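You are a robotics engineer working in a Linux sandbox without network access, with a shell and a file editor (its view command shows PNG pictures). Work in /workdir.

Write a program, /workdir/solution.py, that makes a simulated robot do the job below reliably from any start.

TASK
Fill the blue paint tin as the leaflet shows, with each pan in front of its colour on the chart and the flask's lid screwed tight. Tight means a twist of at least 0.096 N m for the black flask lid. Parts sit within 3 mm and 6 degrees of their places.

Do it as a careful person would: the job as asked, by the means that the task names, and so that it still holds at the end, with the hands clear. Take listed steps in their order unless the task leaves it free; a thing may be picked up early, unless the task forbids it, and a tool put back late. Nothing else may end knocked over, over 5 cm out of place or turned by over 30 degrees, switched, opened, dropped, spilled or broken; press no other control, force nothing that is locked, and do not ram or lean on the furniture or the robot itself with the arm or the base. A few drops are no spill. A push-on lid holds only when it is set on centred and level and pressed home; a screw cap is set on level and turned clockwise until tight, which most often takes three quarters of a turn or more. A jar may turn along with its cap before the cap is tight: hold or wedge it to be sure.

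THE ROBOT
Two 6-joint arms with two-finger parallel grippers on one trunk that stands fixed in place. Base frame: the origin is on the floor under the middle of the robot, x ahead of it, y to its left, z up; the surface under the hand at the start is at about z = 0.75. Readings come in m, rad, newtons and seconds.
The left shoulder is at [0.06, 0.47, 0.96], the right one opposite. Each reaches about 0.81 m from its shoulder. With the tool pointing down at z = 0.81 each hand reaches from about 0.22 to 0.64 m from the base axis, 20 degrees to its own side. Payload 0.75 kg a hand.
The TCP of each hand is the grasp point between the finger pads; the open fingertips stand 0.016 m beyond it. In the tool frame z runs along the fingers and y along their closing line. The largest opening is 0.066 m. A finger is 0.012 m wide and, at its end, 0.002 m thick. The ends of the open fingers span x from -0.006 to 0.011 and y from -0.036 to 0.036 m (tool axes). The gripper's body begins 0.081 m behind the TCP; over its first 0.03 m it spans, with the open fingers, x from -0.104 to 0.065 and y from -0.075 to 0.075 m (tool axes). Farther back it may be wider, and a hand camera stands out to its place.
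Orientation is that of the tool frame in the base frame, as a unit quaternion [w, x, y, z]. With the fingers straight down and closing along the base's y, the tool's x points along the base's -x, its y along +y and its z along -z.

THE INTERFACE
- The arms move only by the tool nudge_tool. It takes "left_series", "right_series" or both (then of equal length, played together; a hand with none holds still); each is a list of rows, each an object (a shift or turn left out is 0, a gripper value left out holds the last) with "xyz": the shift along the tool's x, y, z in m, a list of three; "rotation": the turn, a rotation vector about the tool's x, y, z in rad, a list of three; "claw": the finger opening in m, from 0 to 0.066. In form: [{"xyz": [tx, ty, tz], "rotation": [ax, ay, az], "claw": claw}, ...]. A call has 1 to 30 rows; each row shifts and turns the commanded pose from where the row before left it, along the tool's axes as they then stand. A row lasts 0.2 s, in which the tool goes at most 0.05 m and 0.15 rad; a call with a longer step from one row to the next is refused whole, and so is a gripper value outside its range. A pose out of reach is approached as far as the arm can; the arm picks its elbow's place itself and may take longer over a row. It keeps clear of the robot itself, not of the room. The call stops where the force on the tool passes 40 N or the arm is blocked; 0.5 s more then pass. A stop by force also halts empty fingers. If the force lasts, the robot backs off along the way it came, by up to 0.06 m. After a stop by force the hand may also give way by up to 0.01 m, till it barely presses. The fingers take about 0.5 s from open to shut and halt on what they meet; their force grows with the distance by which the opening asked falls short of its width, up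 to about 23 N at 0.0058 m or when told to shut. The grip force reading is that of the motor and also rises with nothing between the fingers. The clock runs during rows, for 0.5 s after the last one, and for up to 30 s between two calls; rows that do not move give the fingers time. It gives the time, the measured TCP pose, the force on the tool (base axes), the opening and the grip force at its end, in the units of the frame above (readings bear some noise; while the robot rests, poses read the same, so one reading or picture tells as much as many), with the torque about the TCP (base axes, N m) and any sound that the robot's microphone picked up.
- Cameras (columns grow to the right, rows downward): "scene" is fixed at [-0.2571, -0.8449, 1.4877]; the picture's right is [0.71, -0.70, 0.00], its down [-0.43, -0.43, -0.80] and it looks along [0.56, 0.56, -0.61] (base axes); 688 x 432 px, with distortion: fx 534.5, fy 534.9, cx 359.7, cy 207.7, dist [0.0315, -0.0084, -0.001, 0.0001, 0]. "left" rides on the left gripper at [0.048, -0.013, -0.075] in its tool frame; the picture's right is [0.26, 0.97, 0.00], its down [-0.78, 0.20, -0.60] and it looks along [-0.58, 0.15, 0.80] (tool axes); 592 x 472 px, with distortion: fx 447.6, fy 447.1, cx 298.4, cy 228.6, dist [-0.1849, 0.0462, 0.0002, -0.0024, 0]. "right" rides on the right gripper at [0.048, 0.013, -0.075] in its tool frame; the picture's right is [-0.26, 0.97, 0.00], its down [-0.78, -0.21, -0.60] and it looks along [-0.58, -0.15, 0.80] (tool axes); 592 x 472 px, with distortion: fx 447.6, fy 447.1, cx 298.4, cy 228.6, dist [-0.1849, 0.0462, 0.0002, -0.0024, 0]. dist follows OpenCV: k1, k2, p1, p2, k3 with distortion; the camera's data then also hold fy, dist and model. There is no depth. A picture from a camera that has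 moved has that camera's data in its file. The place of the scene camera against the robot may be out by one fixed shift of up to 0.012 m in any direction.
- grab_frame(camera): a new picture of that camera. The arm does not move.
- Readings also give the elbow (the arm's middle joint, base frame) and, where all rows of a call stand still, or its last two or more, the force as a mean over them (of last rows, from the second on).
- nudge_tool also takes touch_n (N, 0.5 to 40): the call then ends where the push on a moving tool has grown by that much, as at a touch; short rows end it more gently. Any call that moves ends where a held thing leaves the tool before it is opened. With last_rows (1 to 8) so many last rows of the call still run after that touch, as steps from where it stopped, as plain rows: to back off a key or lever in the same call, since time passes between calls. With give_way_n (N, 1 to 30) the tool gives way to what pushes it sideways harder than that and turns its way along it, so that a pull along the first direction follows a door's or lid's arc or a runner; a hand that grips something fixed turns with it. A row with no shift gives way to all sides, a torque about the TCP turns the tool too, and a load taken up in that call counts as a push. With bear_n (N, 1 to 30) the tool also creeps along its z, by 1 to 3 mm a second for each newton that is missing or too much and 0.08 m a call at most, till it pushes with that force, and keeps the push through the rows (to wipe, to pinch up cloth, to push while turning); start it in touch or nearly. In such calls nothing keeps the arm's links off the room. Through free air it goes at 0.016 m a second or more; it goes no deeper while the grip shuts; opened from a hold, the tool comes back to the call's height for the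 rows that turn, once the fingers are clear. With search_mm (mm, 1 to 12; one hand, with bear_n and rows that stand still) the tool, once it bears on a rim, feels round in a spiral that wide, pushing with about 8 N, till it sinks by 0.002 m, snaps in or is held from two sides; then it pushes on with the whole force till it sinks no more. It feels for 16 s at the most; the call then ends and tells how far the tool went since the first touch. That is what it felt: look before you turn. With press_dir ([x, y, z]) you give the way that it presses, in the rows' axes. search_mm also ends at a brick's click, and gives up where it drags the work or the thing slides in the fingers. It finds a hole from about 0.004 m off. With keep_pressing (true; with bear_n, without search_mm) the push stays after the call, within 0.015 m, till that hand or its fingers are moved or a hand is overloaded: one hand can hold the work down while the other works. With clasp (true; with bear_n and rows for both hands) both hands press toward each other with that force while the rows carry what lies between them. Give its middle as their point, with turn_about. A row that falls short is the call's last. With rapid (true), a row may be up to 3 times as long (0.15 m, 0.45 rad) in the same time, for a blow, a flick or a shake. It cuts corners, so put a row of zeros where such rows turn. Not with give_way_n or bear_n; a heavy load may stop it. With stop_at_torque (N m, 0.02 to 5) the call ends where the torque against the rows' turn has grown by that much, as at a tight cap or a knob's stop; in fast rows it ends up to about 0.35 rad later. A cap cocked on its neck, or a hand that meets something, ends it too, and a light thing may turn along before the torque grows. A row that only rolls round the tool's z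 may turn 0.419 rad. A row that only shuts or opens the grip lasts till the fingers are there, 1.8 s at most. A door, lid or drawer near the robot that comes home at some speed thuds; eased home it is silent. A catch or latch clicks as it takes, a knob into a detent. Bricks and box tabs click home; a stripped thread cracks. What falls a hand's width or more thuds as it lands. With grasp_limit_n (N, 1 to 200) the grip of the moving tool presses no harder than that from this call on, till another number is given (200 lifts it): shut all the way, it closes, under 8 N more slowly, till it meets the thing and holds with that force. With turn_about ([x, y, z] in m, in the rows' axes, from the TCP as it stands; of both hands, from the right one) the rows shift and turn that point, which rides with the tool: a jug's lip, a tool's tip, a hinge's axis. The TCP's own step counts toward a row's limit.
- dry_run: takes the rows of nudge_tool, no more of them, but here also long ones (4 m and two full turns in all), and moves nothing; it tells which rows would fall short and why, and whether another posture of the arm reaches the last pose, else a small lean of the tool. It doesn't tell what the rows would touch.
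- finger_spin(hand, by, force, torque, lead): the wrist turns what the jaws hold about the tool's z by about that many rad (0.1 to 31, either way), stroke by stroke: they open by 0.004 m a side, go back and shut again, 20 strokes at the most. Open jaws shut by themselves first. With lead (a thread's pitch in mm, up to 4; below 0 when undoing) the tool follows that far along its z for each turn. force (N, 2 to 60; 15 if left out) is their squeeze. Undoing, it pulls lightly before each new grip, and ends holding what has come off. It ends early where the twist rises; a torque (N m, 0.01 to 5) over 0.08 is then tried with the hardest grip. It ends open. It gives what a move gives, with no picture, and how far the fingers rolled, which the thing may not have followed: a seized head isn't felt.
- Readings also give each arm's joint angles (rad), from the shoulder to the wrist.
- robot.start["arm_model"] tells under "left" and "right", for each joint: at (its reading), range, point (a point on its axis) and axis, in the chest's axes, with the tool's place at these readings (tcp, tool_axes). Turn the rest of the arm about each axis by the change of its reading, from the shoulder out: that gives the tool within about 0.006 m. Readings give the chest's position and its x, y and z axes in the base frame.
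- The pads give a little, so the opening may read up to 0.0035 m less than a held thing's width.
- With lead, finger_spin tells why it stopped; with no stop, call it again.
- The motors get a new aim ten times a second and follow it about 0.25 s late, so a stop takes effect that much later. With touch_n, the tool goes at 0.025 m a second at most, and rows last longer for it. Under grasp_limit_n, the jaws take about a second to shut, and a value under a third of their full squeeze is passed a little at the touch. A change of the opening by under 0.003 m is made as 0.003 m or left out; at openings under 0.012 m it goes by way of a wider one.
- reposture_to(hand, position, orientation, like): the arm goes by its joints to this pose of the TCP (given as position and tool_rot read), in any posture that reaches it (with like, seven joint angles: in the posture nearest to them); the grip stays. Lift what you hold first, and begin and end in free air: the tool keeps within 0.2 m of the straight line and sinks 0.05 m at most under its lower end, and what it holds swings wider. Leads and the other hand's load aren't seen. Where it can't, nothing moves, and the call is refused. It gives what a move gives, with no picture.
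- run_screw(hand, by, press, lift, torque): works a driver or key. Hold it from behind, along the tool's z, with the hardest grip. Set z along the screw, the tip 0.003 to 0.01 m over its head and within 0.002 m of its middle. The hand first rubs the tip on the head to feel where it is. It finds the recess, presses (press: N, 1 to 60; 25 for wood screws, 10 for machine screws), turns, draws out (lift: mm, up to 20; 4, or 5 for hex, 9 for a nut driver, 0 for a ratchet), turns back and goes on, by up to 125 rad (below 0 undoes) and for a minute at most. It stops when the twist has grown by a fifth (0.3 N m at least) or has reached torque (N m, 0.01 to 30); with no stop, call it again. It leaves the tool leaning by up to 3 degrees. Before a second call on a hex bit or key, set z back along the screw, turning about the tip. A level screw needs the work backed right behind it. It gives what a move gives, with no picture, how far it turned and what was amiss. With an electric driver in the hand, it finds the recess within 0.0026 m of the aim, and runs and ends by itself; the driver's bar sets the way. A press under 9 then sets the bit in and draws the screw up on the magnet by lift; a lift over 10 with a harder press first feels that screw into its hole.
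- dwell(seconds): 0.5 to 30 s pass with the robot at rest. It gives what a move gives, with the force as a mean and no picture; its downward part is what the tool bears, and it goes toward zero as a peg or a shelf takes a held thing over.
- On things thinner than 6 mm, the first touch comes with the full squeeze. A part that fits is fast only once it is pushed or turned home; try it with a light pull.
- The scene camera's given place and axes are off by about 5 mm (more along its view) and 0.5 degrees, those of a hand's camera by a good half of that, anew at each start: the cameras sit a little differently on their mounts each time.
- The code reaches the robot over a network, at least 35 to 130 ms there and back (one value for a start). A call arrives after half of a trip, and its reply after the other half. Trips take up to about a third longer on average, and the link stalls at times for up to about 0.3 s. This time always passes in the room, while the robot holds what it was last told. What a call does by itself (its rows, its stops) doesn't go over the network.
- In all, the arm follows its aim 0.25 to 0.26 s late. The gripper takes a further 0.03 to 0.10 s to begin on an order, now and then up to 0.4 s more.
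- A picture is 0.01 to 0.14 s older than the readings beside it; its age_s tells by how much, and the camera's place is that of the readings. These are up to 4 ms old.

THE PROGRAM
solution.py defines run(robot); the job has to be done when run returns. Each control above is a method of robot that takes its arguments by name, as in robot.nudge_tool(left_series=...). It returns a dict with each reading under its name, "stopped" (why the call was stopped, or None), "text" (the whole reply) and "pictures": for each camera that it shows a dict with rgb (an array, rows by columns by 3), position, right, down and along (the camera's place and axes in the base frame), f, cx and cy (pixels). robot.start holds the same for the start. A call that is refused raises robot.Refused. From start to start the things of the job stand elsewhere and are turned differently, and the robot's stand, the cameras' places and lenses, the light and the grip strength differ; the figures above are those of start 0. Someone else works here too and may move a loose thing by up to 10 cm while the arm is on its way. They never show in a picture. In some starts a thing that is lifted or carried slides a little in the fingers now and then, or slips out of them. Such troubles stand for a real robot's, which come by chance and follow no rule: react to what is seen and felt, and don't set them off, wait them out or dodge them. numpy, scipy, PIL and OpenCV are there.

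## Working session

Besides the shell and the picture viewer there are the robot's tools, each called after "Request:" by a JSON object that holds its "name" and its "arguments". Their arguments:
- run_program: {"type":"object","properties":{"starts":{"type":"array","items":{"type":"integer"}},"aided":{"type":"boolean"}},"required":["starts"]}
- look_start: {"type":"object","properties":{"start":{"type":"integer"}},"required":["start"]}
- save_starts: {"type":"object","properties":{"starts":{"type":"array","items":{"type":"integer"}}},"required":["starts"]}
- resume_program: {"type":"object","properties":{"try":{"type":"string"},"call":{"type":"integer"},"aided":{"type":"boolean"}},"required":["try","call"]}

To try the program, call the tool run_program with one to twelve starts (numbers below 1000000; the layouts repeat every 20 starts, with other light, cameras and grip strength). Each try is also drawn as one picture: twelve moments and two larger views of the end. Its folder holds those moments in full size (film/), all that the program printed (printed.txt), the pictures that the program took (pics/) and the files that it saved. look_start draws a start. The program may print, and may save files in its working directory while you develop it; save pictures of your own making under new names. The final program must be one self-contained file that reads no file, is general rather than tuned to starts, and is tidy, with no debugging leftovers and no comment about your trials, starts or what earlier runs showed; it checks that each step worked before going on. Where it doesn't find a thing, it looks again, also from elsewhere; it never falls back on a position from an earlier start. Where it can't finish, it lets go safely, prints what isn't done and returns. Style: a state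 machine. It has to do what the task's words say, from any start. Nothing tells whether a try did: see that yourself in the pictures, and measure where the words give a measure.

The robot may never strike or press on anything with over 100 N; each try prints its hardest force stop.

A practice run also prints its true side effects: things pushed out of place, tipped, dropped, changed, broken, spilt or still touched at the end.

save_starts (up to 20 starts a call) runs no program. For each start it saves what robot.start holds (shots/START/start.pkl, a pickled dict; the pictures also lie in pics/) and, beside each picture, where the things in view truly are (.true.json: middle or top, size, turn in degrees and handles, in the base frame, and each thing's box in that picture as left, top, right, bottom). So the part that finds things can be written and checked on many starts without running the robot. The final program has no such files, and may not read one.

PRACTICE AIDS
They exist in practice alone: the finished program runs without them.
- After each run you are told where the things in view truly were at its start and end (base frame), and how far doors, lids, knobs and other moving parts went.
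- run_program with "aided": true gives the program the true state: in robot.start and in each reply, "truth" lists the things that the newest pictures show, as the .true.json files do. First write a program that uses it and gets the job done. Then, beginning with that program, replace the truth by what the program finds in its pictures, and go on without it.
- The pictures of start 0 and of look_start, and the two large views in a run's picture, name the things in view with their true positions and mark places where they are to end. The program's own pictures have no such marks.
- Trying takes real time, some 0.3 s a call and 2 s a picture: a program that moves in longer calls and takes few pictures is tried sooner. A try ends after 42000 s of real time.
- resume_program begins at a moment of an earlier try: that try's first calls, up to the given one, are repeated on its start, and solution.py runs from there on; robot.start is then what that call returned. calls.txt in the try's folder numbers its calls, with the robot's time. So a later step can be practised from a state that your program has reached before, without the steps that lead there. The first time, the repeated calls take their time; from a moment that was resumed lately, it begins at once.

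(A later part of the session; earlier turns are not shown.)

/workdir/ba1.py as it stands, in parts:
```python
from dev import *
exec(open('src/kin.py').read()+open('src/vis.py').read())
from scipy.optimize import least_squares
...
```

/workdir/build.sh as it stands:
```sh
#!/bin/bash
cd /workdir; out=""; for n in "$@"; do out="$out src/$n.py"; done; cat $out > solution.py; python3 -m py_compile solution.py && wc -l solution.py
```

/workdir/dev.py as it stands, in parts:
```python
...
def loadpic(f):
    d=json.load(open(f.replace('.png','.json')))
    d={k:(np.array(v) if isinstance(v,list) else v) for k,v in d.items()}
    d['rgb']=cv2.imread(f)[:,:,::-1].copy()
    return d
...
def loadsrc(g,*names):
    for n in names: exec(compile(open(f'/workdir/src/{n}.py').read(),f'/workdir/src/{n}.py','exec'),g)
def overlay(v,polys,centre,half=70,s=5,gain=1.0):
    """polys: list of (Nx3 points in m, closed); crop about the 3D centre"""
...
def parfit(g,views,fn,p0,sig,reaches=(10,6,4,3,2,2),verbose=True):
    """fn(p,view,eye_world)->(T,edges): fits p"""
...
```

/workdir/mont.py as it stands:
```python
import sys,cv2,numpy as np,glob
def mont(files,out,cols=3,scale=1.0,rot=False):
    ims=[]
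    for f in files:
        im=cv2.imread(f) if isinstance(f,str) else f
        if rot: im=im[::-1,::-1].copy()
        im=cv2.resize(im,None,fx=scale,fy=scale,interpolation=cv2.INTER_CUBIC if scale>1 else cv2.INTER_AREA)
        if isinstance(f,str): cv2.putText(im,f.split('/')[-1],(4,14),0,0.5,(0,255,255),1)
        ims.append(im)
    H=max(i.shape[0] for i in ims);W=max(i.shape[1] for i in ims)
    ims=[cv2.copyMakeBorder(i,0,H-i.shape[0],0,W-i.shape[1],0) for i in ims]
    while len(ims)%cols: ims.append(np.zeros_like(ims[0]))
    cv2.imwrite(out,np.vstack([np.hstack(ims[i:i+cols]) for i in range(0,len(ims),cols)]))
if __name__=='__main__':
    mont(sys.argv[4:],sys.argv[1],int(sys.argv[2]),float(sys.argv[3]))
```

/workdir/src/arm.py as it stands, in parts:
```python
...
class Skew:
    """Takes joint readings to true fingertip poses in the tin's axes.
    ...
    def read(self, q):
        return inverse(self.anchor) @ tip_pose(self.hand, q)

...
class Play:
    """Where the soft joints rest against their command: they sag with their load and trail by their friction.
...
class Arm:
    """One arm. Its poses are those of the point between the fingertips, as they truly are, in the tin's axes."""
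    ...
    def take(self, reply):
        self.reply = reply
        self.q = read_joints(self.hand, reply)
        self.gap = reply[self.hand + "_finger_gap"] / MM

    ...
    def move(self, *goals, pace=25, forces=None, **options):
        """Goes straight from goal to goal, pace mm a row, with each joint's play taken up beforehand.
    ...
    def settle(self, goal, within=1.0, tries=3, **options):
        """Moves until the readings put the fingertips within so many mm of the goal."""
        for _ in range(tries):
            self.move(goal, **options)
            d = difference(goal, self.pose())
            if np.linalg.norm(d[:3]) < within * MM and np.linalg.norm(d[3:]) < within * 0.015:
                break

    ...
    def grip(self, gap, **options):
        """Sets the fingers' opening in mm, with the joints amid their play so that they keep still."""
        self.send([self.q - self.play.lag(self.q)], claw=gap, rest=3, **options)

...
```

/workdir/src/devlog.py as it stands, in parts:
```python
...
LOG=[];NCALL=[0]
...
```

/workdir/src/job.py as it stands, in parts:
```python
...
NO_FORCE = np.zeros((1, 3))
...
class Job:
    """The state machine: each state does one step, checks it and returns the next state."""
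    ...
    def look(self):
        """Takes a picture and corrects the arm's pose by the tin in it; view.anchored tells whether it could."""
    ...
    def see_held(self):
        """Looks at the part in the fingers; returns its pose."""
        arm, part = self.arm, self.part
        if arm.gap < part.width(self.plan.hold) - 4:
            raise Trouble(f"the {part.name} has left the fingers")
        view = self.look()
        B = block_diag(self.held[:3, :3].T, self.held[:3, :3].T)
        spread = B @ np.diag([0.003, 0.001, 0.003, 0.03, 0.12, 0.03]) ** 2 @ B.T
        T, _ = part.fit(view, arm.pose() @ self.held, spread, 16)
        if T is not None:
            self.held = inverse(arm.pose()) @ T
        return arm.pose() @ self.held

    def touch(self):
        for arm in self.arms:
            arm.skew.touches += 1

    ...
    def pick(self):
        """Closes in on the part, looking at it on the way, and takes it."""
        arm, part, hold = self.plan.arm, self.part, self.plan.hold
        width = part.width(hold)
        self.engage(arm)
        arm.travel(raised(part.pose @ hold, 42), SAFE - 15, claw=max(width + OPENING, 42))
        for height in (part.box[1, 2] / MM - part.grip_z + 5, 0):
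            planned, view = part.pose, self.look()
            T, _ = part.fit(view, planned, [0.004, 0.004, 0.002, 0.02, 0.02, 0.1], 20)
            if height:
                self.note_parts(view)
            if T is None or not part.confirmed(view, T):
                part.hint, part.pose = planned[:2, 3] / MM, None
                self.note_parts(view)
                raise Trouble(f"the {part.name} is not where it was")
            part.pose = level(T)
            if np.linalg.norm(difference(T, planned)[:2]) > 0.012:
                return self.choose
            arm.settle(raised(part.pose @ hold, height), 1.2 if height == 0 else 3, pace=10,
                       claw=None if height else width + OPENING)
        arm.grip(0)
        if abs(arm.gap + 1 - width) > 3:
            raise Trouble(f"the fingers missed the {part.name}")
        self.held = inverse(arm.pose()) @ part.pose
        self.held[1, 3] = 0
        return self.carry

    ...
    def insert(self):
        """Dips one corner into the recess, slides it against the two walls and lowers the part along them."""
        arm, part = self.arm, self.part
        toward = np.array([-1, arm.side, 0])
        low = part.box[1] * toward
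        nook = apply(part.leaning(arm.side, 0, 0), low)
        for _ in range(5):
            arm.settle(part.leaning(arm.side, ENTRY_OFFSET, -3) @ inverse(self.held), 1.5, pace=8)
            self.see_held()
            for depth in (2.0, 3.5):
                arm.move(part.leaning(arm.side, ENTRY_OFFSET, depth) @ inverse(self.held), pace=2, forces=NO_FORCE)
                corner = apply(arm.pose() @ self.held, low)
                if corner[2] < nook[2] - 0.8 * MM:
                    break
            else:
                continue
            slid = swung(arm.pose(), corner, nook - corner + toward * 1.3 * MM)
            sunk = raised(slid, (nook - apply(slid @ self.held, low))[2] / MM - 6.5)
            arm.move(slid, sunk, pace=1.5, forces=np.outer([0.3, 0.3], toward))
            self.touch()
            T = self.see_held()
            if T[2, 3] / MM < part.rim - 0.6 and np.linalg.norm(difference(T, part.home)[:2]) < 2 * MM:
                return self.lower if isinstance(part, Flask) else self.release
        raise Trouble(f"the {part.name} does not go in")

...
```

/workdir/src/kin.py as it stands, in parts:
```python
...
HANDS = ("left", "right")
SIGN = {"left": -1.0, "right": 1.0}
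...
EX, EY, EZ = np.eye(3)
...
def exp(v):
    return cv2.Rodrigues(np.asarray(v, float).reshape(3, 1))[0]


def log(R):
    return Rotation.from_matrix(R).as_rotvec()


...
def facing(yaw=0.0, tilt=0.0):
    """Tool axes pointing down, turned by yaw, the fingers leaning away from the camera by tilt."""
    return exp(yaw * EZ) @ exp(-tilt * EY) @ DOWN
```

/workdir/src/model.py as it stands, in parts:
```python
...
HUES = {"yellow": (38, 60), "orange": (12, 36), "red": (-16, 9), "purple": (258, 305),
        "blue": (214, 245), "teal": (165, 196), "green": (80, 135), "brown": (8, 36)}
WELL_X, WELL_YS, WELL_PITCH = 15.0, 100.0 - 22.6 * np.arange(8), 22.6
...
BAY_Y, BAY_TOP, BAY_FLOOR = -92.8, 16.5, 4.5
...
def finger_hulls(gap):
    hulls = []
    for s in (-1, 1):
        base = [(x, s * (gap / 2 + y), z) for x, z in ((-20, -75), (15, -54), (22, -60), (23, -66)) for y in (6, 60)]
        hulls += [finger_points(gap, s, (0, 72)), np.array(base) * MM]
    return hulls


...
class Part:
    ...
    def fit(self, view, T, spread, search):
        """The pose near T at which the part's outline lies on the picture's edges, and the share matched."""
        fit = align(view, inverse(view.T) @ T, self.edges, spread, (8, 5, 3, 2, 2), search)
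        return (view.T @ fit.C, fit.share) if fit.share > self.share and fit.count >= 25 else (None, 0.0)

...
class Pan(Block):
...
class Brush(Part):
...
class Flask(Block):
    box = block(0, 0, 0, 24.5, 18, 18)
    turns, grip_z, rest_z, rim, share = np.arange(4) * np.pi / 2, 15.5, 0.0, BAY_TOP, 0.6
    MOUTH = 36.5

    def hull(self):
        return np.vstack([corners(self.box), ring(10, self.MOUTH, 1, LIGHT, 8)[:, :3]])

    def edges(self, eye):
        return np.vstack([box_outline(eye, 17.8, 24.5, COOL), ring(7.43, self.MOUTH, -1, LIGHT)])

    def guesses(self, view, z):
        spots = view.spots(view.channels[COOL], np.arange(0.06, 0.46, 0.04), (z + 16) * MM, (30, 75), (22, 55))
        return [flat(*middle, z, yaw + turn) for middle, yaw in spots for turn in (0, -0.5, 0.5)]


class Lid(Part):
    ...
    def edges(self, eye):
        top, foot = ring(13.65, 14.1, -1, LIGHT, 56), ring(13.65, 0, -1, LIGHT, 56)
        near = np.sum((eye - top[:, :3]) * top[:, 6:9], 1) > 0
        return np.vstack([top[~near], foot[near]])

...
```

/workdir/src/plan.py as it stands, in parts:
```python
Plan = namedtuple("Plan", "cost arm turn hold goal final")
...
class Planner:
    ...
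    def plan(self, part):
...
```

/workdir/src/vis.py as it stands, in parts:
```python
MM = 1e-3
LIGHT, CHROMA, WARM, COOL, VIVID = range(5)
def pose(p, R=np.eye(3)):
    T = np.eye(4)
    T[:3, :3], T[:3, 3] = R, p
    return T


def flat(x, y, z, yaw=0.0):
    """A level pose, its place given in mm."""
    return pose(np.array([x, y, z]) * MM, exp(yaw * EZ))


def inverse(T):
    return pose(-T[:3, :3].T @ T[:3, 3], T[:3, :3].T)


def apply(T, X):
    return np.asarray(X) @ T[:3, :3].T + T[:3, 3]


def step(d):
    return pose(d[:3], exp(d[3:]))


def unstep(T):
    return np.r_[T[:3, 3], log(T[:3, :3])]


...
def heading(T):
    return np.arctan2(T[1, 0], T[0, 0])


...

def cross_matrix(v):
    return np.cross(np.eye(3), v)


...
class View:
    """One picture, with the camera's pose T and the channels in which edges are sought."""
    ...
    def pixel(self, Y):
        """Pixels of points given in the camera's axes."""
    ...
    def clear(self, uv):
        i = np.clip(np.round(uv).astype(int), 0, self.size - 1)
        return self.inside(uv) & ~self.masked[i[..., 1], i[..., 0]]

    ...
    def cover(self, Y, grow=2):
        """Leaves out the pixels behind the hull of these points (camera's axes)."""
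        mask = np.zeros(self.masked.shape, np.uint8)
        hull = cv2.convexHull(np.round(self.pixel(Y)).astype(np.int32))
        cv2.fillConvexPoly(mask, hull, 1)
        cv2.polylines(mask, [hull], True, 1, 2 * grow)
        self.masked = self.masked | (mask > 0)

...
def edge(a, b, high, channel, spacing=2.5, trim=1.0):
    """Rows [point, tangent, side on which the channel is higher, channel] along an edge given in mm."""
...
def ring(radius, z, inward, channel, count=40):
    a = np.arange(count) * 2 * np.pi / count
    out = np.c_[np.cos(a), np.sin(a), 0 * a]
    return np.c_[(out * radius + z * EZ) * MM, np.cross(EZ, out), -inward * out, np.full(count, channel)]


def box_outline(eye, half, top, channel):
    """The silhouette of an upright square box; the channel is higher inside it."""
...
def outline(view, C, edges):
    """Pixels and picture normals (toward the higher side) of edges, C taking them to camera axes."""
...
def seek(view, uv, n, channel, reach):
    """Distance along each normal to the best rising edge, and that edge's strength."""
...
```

View /workdir/v/b.png

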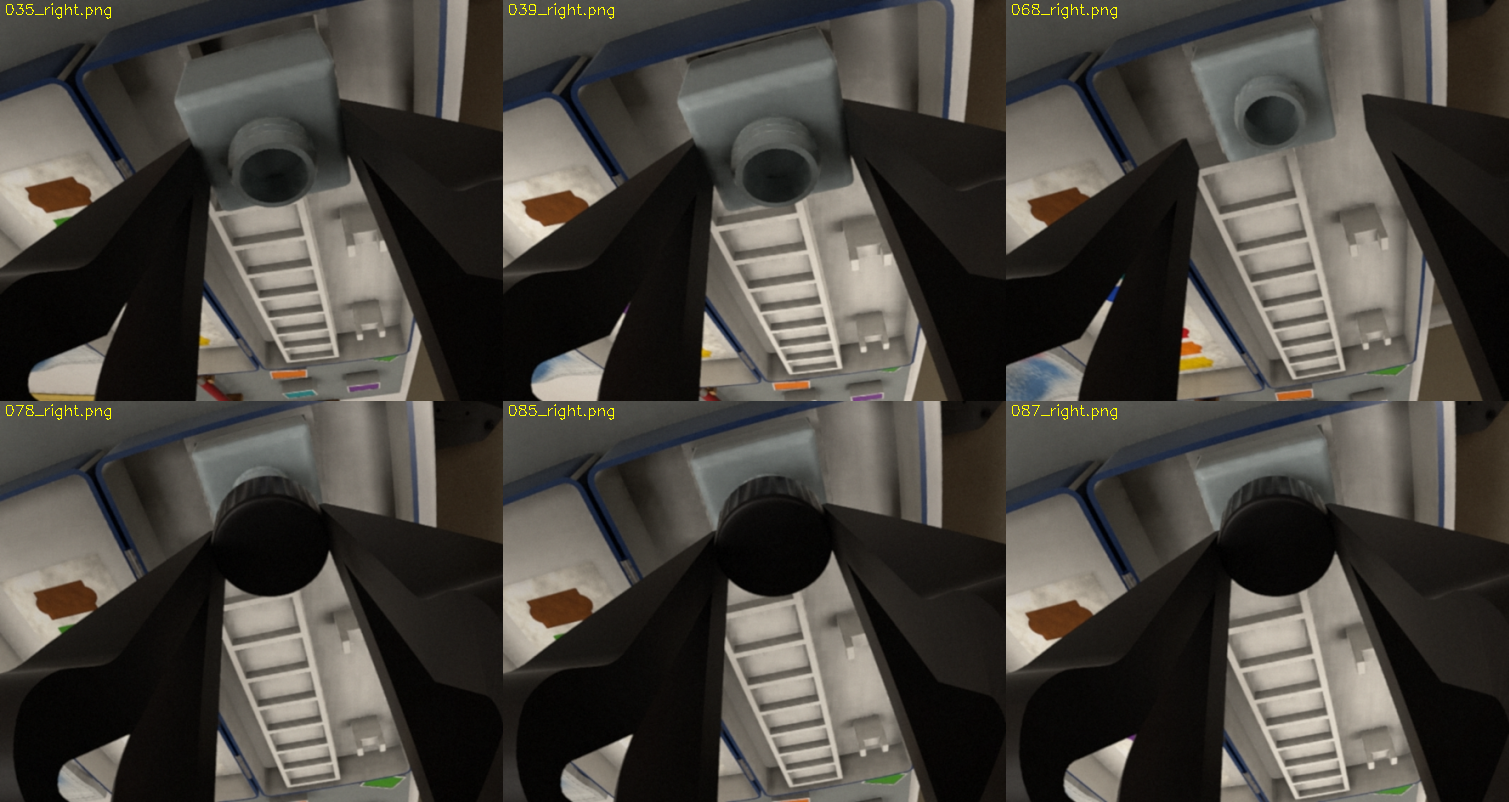

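```bash
cd /workdir; cat > ov.py <<'E'
from dev import *
from mont import mont
loadsrc(globals(),'kin','vis','model','arm','find')
np.set_printoptions(precision=1,suppress=True,linewidth=220)
def fmt(T): return None if T is None else np.r_[T[:3,3]/MM,np.degrees(log(T[:3,:3]))]
def looks(run):
    L=pickle.load(open(run+'/log.pkl','rb'));E=[e for e in L if 'mount' in e]
    P=sorted((f for f in glob.glob(run+'/pics/*.png') if '/000_' not in f),key=lambda f:int(f.split('/')[-1].split('_')[0]))
    P=P[len(P)-len(E):]
    return list(zip(E,P))
def mkview(e,f):
    v=View(loadpic(f));v.T=e['T']
    for hull in finger_hulls(e['gap']): v.cover(apply(inverse(e['mount']),hull))
    return v
def draw(v,items,s=2,gain=1.0):
    im=np.clip((v.rgb*gain)**0.8*255,0,255).astype(np.uint8)[...,::-1];im=cv2.resize(im,None,fx=s,fy=s,interpolation=cv2.INTER_CUBIC)
    for T,model in items:
        C=inverse(v.T)@T;e=model(inverse(C)[:3,3]);e=e[v.clear(v.pixel(apply(C,e[:,:3])))]
        if not len(e): continue
        uv,n=outline(v,C,e);off,st=seek(v,uv,n,e[:,9],3)
        for p,o,t in zip(uv,off,st):
            ok=abs(o)<1.2 and t>0.018
            cv2.circle(im,tuple(np.round((p+0.5)*s-0.5).astype(int).tolist()),2 if s>1.5 else 1,(0,255,0) if ok else (0,0,255),-1)
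    return im
PARTS={'flask':Flask('flask',np.eye(4)),'flask lid':Lid('flask lid',np.eye(4)),'brush':Brush('brush',np.eye(4))}
for c,y in zip(HUES,WELL_YS): PARTS[c+' pan']=Pan(c,y)
if __name__=='__main__':
    LK=looks(sys.argv[1]);ims=[]
    for k in map(int,sys.argv[2:]):
        e,f=LK[k-1];v=mkview(e,f);items=[(np.eye(4),tin_model)]
        if k<len(LK) and e['held'] is not None:
            h=LK[k][0]['held'] if LK[k][0]['held'] is not None else e['held']
            items.append((v.T@inverse(e['mount'])@h,PARTS[e['part']].edges));print(k,f,'held',fmt(h))
        ims.append(draw(v,items,1.6))
    mont(ims,'v/c.png',2)
E
python3 ov.py runs/013_start2 9 10; python3 - <<'E'
import sys;sys.argv=['x']
exec(open('/workdir/ov.py').read().split("if __name__")[0])
for k,(e,f) in enumerate(looks('runs/013_start2')):
    if e['held'] is not None: print(k+1,e['part'],fmt(inverse(pose(np.zeros(3),inverse(facing and pose(np.zeros(3),facing(np.pi/2,0)))[:3,:3]))@e['held']))
E
```

```text
9 runs/013_start2/pics/035_right.png held [   1.8   -1.    17.4  126.2 -125.5   -5.8]
10 runs/013_start2/pics/039_right.png held [   1.8   -0.9   17.4  126.2 -125.5   -5.6]
8 flask [ -0.   -1.9 -16.8  -5.1   0.1   0. ]
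9 flask [  0.7  -1.9 -17.6  -4.3  -0.9  -0.2]
10 flask [  1.   -1.8 -17.4  -4.   -1.3  -0.3]
11 flask [  0.9  -1.8 -17.4  -3.9  -1.2  -0.3]
12 flask [  1.   -1.8 -17.5  -4.1  -1.3  -0.2]
13 flask [  0.8  -1.6 -17.6  -3.9  -1.   -0.7]
14 flask [  0.9  -1.8 -17.6  -4.1  -1.2  -0.4]
15 flask [  1.1  -1.6 -17.6  -3.8  -1.4  -0.8]
16 flask [  0.9  -1.8 -17.5  -4.1  -1.1  -0.3]
17 flask [  1.   -1.8 -17.6  -4.   -1.2  -0.6]
18 flask [  0.9  -2.  -17.5  -4.4  -1.2  -0.2]
22 flask lid [ 0.   0.3 -5.7  0.3 -0.6 -0.2]
23 flask lid [ 0.3 -0.2 -5.8 -1.8 -1.2 -0.2]
24 flask lid [ 0.3 -0.2 -5.8 -1.9 -1.4 -0.2]
25 flask lid [ 0.3 -0.1 -5.9 -1.6 -1.4 -0.2]
```

View /workdir/v/c.png

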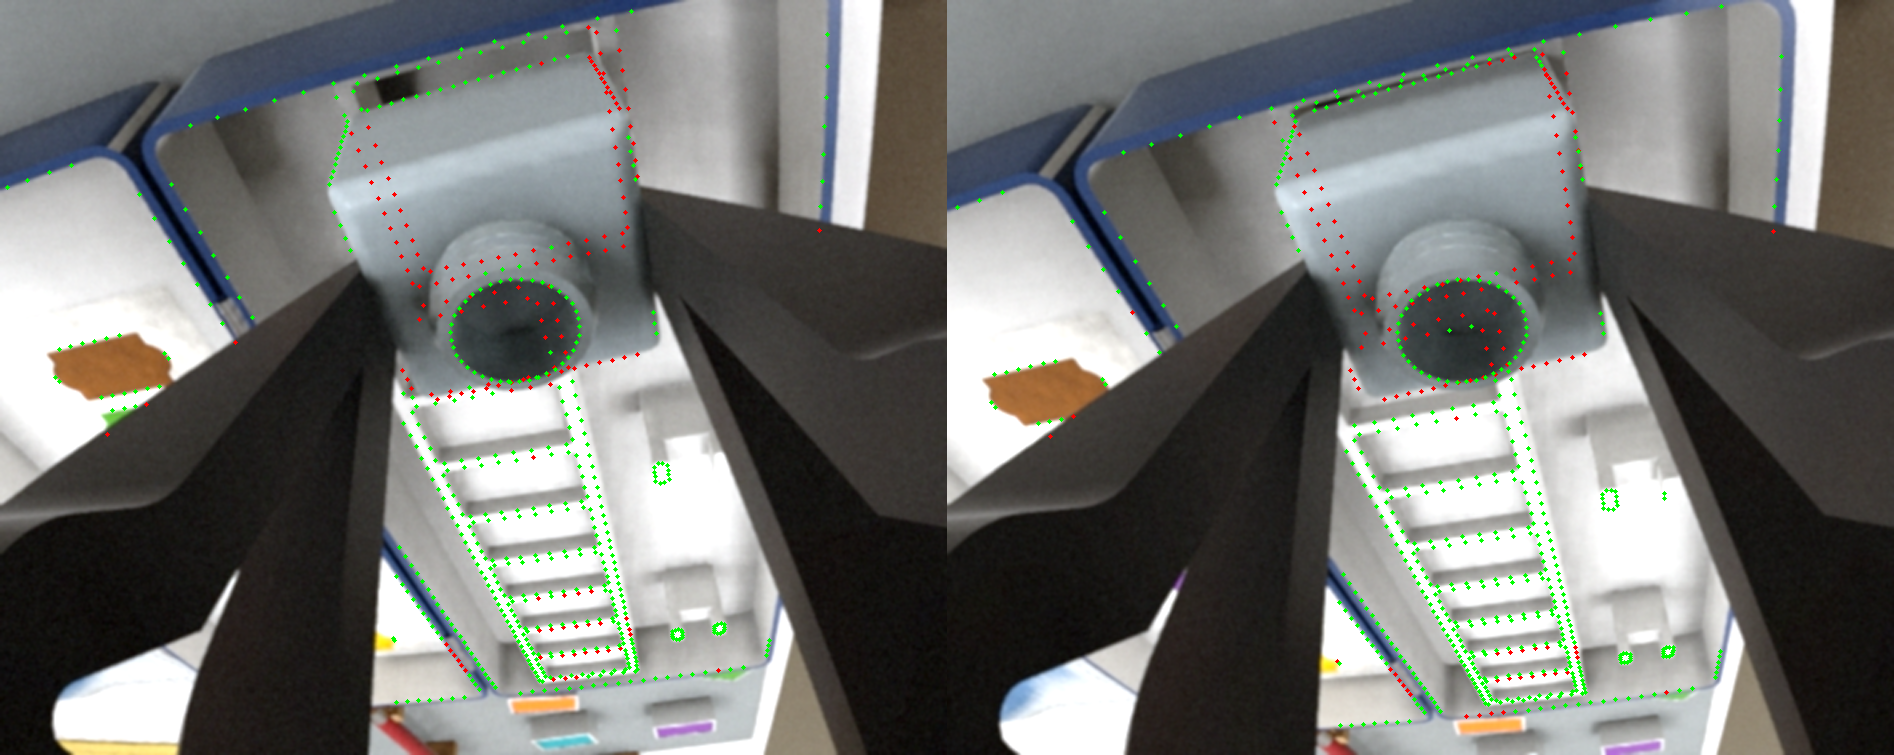

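```bash
cd /workdir; cat > cal6.py <<'E'
exec(open('/workdir/ov.py').read().split("if __name__")[0])
np.set_printoptions(precision=2,suppress=True,linewidth=220)
def rounded(rows,eye,r):
    n=np.cross(rows[:,3:6],eye-rows[:,:3]);n/=np.linalg.norm(n,axis=1)[:,None]
    return n
def rbox(eye,half,top,r,channel):
    rows=[];h=half-r
    for k in range(4):
        out,along=exp(k*np.pi/2*EZ)[:,:2].T
        seen=eye@out>half*MM
        middle=out*h+EZ*(r if seen else top-r)
        e=edge(middle-along*16,middle+along*16,(EZ if seen else -EZ)-out,channel,2,1.5);rows.append(e)
        if seen!=(eye@along>half*MM):
            c=(out+along)*h
            rows.append(edge(c+3*EZ,c+22*EZ,-out-along,channel,2,0.5))
    rows=np.vstack(rows)
    n=np.cross(rows[:,3:6],eye-rows[:,:3]);n/=np.linalg.norm(n,axis=1)[:,None]
    n*=np.sign(np.sum(n*rows[:,6:9],1))[:,None]
    rows[:,:3]-=n*r*MM;rows[:,6:9]=n
    return rows
LK=looks('runs/013_start2')
ks=[6,7,8,9,10,11,13,15,19]
views=[mkview(*LK[k-1]) for k in ks]
hold=PARTS['flask'].hold(np.pi/2,np.radians(5))
def fn(p,i,eye):
    k=ks[i];v=views[i]
    if k<8: T=flat(114+p[5+4*i],-174+p[6+4*i],p[7+4*i],np.radians(p[8+4*i]))
    elif k<19: T=v.T@inverse(LK[k-1][0]['mount'])@inverse(hold)@step(np.r_[p[13:16]*MM,np.radians(p[16:19])])
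    else: T=flat(p[19],BAY_Y+p[20],4.5+p[21],np.radians(p[22]))
    e=apply(inverse(T),eye)
    return T,np.vstack([rbox(e,p[0],p[1],p[2],COOL),ring(p[3],p[4],-1,LIGHT)])
p=parfit(globals(),views,fn,[18,25,1.2,7.4,36.8]+[0]*8+[0,-0.4,-1.2,0,0,0]+[0]*4,[0.3,0.5,0.7,0.3,0.4]+[2,2,0.7,1]*2+[0.15,1.5,1,0.4,0.2,0.2]+[0.3,0.3,0.15,0.5],reaches=(8,6,4,3,3,2,2,2))
ims=[]
for i in (0,1,3,8):
    v=views[i];T,e=fn(p,i,v.T[:3,3]);ims.append(overlay(v,[apply(T,e[:,:3])],apply(T,[0,0,0.02]),130,3))
mont(ims,'v/c.png',2)
E
python3 cal6.py
```

```text
p [17.92 24.04  0.44  7.48 35.87 -0.32 -0.11  0.51 -0.04  0.37  0.03  0.53 -0.37  0.16 -0.63 -1.06  0.47 -0.05  0.09 -0.02 -0.   -0.1  -0.11] 
sd [0.07 0.17 0.27 0.03 0.16 0.18 0.05 0.38 0.32 0.17 0.04 0.28 0.26 0.05 0.14 0.24 0.18 0.1  0.13 0.05 0.12 0.14 0.29] 
 [(102.0, 0.98, 0.21), (122.0, 0.93, 0.22), (101.0, 0.79, 0.7), (101.0, 0.79, 0.53), (101.0, 0.73, 0.68), (101.0, 0.8, 0.61), (101.0, 0.77, 0.6), (101.0, 0.77, 0.62), (122.0, 0.74, 0.24)]
```

View /workdir/v/c.png

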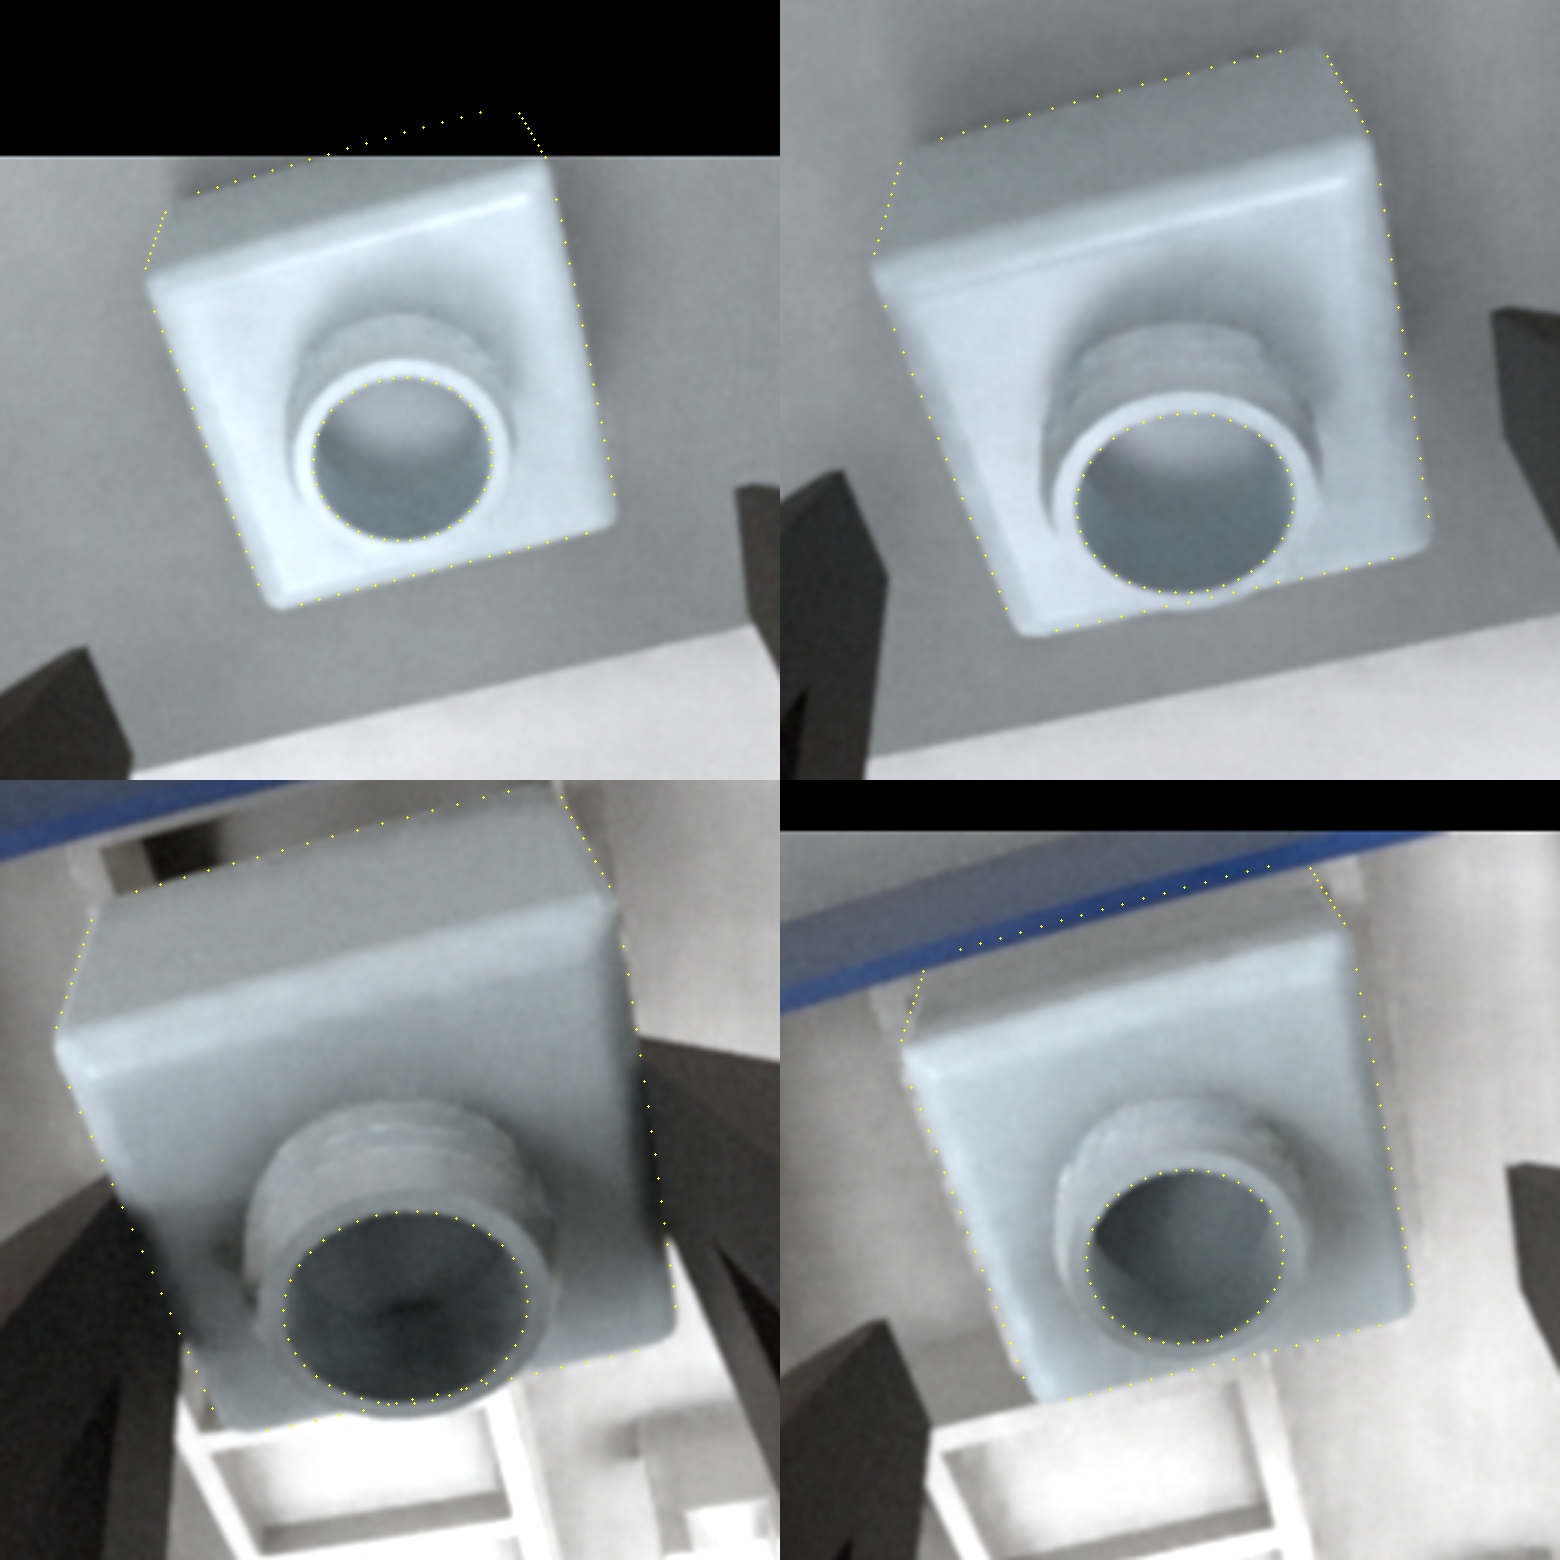

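```bash
cd /workdir; cat > cal7.py <<'E'
exec(open('/workdir/ov.py').read().split("if __name__")[0])
np.set_printoptions(precision=2,suppress=True,linewidth=220)
LK=looks('runs/013_start2')
ks=[20,21,22,23,25]
views=[mkview(*LK[k-1]) for k in ks]
hold=PARTS['flask lid'].hold(np.pi/2,0)
def lid(eye,r1,z1,r0):
    top, foot = ring(r1, z1, -1, LIGHT, 56), ring(r0, 0, -1, LIGHT, 56)
    near = np.sum((eye - top[:, :3]) * top[:, 6:9], 1) > 0
    return np.vstack([top[~near], foot[near]])
def fn(p,i,eye):
    k=ks[i];v=views[i]
    if k<22: T=flat(116+p[3+3*i],-244+p[4+3*i],p[5+3*i])
    else: T=v.T@inverse(LK[k-1][0]['mount'])@inverse(hold)@step(np.r_[p[9:12]*MM,np.radians(p[12:15])])
    return T,lid(apply(inverse(T),eye),*p[:3])
p=parfit(globals(),views,fn,[13.65,14,13.8]+[0]*6+[0,0.3,0,0.3,0,0],[0.5,0.5,0.5]+[2,2,0.7]*2+[0.15,1.,0.7,0.3,0.2,0.2],reaches=(8,6,4,3,3,2,2,2))
ims=[]
for i in (0,1,2,4):
    v=views[i];T,e=fn(p,i,v.T[:3,3]);ims.append(overlay(v,[apply(T,e[:,:3])],apply(T,[0,0,0.007]),95,4,1.5))
mont(ims,'v/c.png',2)
E
python3 cal7.py
```

```text
p [13.75 13.61 13.5  -0.03 -0.51  0.15  0.25 -0.37 -0.51  0.11 -0.49  0.18  0.29 -0.01 -0.  ] 
sd [0.09 0.28 0.11 0.08 0.23 0.51 0.06 0.22 0.42 0.05 0.2  0.37 0.3  0.2  0.2 ] 
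 [(56.0, 1.0, 0.1), (56.0, 1.0, 0.07), (42.0, 0.88, 0.1), (42.0, 0.95, 0.13), (42.0, 0.93, 0.1)]
```

View /workdir/v/c.png

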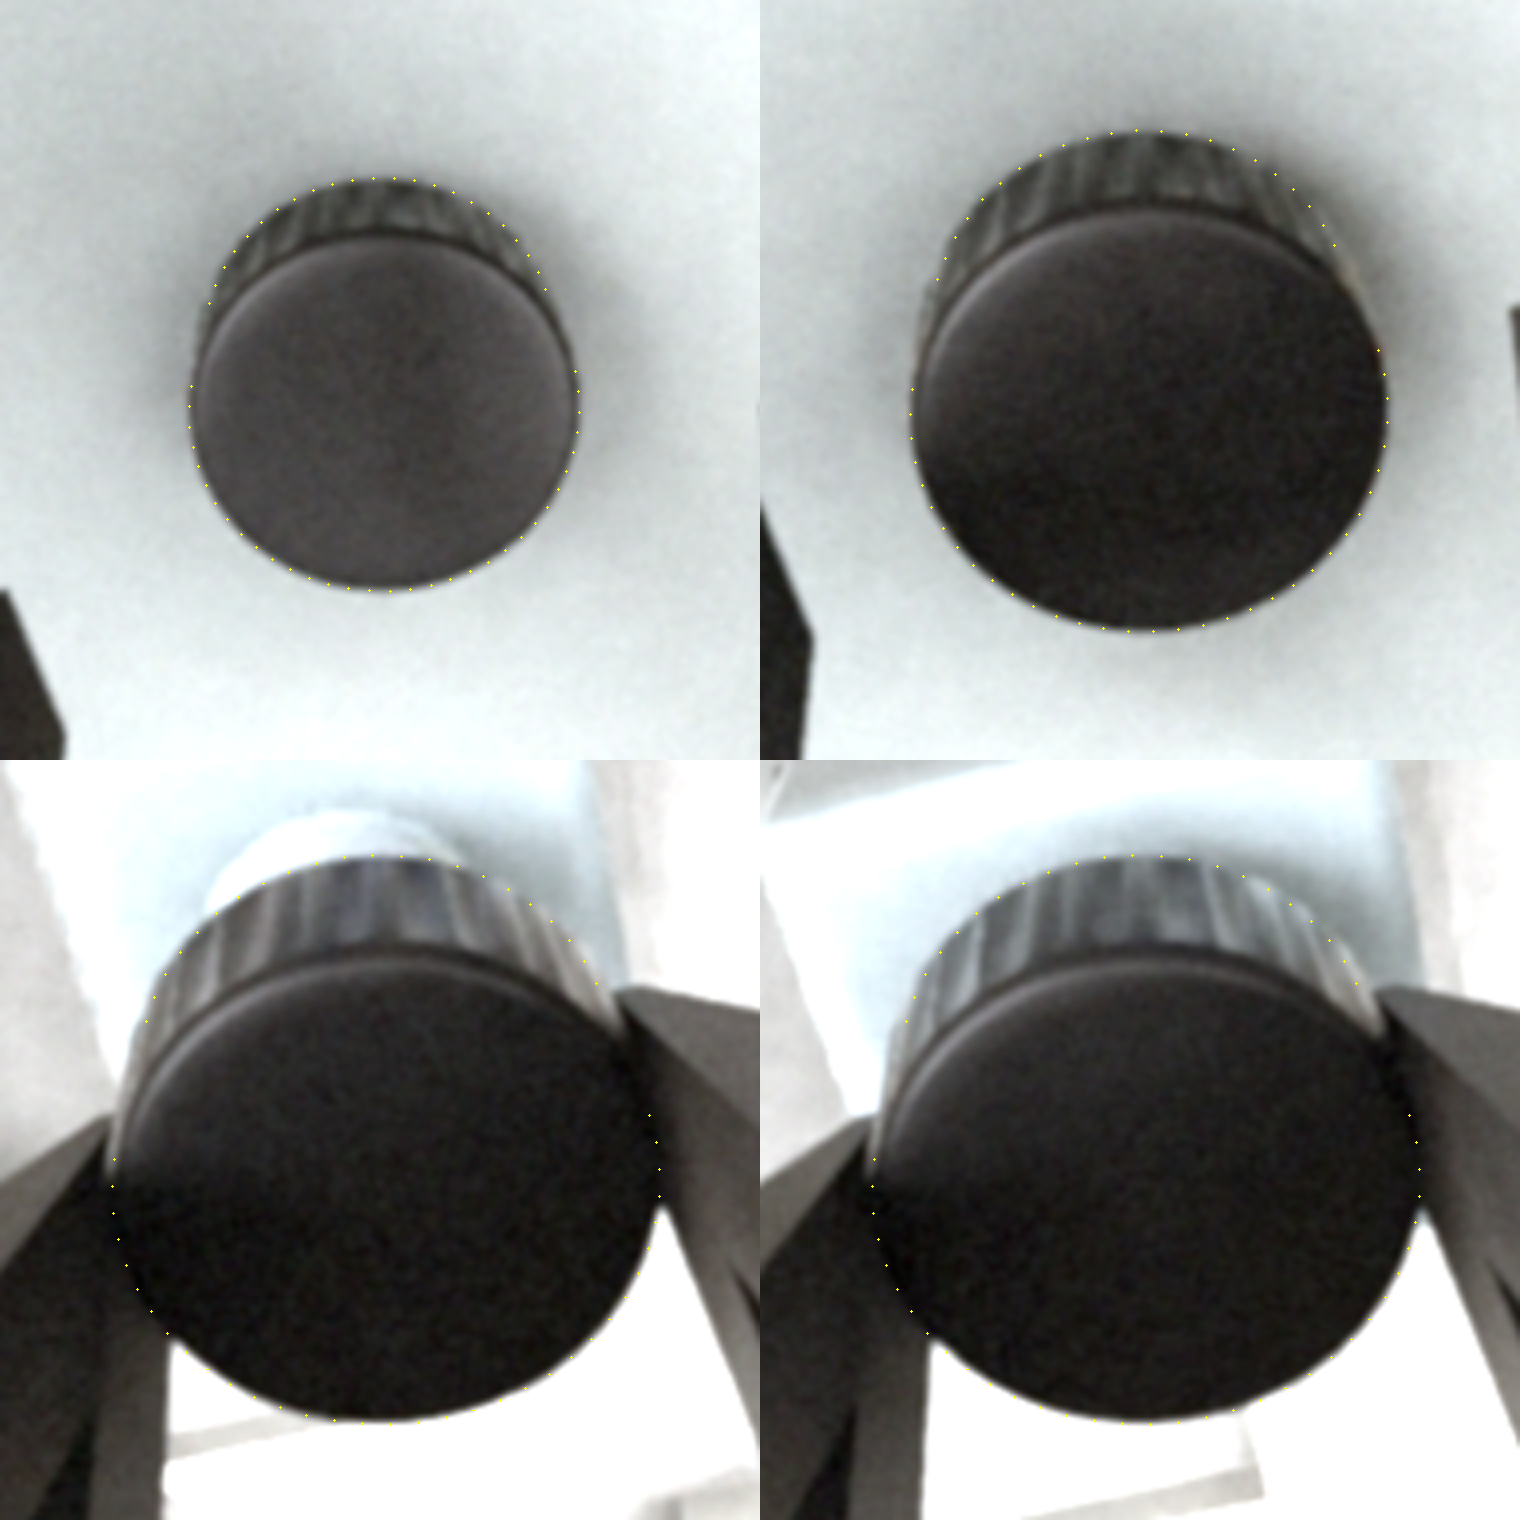

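```bash
cd /workdir; python3 - <<'E'
p='src/model.py';s=open(p).read()
s=s.replace("box_outline(eye, 17.8, 24.5, COOL), ring(7.43, self.MOUTH, -1, LIGHT)","box_outline(eye, 17.85, 23.9, COOL), ring(7.48, self.MOUTH, -1, LIGHT)").replace("MOUTH = 36.5","MOUTH = 36.0")
s=s.replace("ring(13.65, 14.1, -1, LIGHT, 56), ring(13.65, 0, -1, LIGHT, 56)","ring(13.75, 13.6, -1, LIGHT, 56), ring(13.5, 0, -1, LIGHT, 56)")
open(p,'w').write(s)
p='src/job.py';s=open(p).read()
a=s.index("        B = block_diag(self.held[:3, :3].T");b=s.index("    def touch(self):")
s=s[:a]+'''        B, guess = block_diag(self.held[:3, :3].T, self.held[:3, :3].T), arm.pose() @ self.pinched(self.held)
        fits = [part.fit(view, guess, B @ np.diag([0.003, 0.0002, slide, 0.004, turn, 0.004]) ** 2 @ B.T, 16)
                for slide, turn in ((0.001, 0.008), (0.004, 0.15))]
        T, _ = fits[fits[1][1] > fits[0][1] + 0.08]
        if T is not None:
            self.held = inverse(arm.pose()) @ T
        return arm.pose() @ self.held

    def pinched(self, held):
        """The nearest pose in the fingers that the two flat pads allow."""
        return step(unstep(held @ self.plan.hold) * [1, 0, 1, 0, 1, 0]) @ inverse(self.plan.hold)

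'''+s[b:]
s=s.replace('''        self.held = inverse(arm.pose()) @ part.pose
        self.held[1, 3] = 0
''','''        self.held = self.pinched(inverse(arm.pose()) @ part.pose)
''')
s=s.replace('''            arm.move(slid, sunk, pace=1.5, forces=np.outer([0.3, 0.3], toward))''','''            rocked = [turned(sunk, corner, yaw) for yaw in (0.015, -0.015, 0)]
            arm.move(slid, sunk, *rocked, pace=1.5, forces=[0.3 * toward] * 5)''')
open(p,'w').write(s)
p='src/vis.py';s=open(p).read()
s=s.replace('''def cross_matrix(v):''','''def turned(T, point, yaw):
    """The pose turned about the upright through the point."""
    return pose(point, exp(yaw * EZ)) @ pose(-point) @ T


def cross_matrix(v):''')
open(p,'w').write(s)
E
cat > src/resume.py <<'E'

def restore(robot,run):
    s=pickle.load(open('/workdir/runs/'+run+'/state.pkl','rb'))
    job=Job.__new__(Job);job.robot=robot;job.arms=[];job.board=np.eye(4)
    for h,d in zip(HANDS,s['arms']):
        a=Arm.__new__(Arm);a.robot,a.hand,a.side=robot,h,-SIGN[h];a.skew=Skew(h);a.play=Play(h)
        a.skew.__dict__.update(d['skew']);a.play.__dict__.update(d['play']);a.command,a.mount,a.parked=d['command'],d['mount'],d['parked']
        a.take(robot.start);job.arms.append(a)
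    job.parts=[]
    for n,d in s['parts']:
        p=globals()[n].__new__(globals()[n]);p.__dict__.update(d);job.parts.append(p)
    job.held=s['held'];job.plan=Plan(**s['plan']);job.arm=job.arms[HANDS.index(job.plan.arm)];job.plan=job.plan._replace(arm=job.arm)
    job.part=next((p for p in job.parts if not p.done),None)
    return job
def truth(robot,hand):
    r=robot.grab_frame(camera=hand)
    for t in r.get('truth',[]):
        if 'flask' in t['name'] or t['name']=='blue paint tin': print('      TRUE',{k:v for k,v in t.items() if k not in('box','size')})
E
cat > src/exp7.py <<'E'

def run(robot):
    job=restore(robot,'013_start2');arm=job.arm;part=job.part
    job.held=job.pinched(inverse(job.plan.hold))
    truth(robot,'right')
    print(fmt(arm.pose()@job.held))
    try:
      for stroke in range(3):
        for k in range(1,13):
            T=arm.pose()@job.held
            goal=flat(0,BAY_Y,T[2,3]/MM-2,-k*np.radians(15)+heading(job.plan.goal))
            arm.move(goal@inverse(job.held),pace=11,forces=NO_FORCE)
            r=arm.reply;a=LOG[-1]['aims'][-1]
            print(stroke,k*15,fmt(arm.pose()@job.held),'lag6 %.1f'%((arm.q-a)[5]*1000),'F',r['right_ft_force'],'M',r['right_wrist_torque'],'gap',r['right_finger_gap'])
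            if (arm.q-a)[5]<-0.02: break
            if k%4==0: truth(robot,'right')
        else:
            job.look();truth(robot,'right');z=(arm.pose()@job.held)[2,3]/MM
            arm.grip(38)
            arm.settle(flat(0,BAY_Y,z,heading(job.plan.goal))@inverse(job.held),1.2,pace=10)
            job.see_held();arm.grip(0)
            continue
        break
      truth(robot,'right');job.look()
    finally: pickle.dump(LOG,open('log.pkl','wb'))
E
./build.sh kin vis model arm find plan job devlog resume exp7
```

```text
1501 solution.py
```

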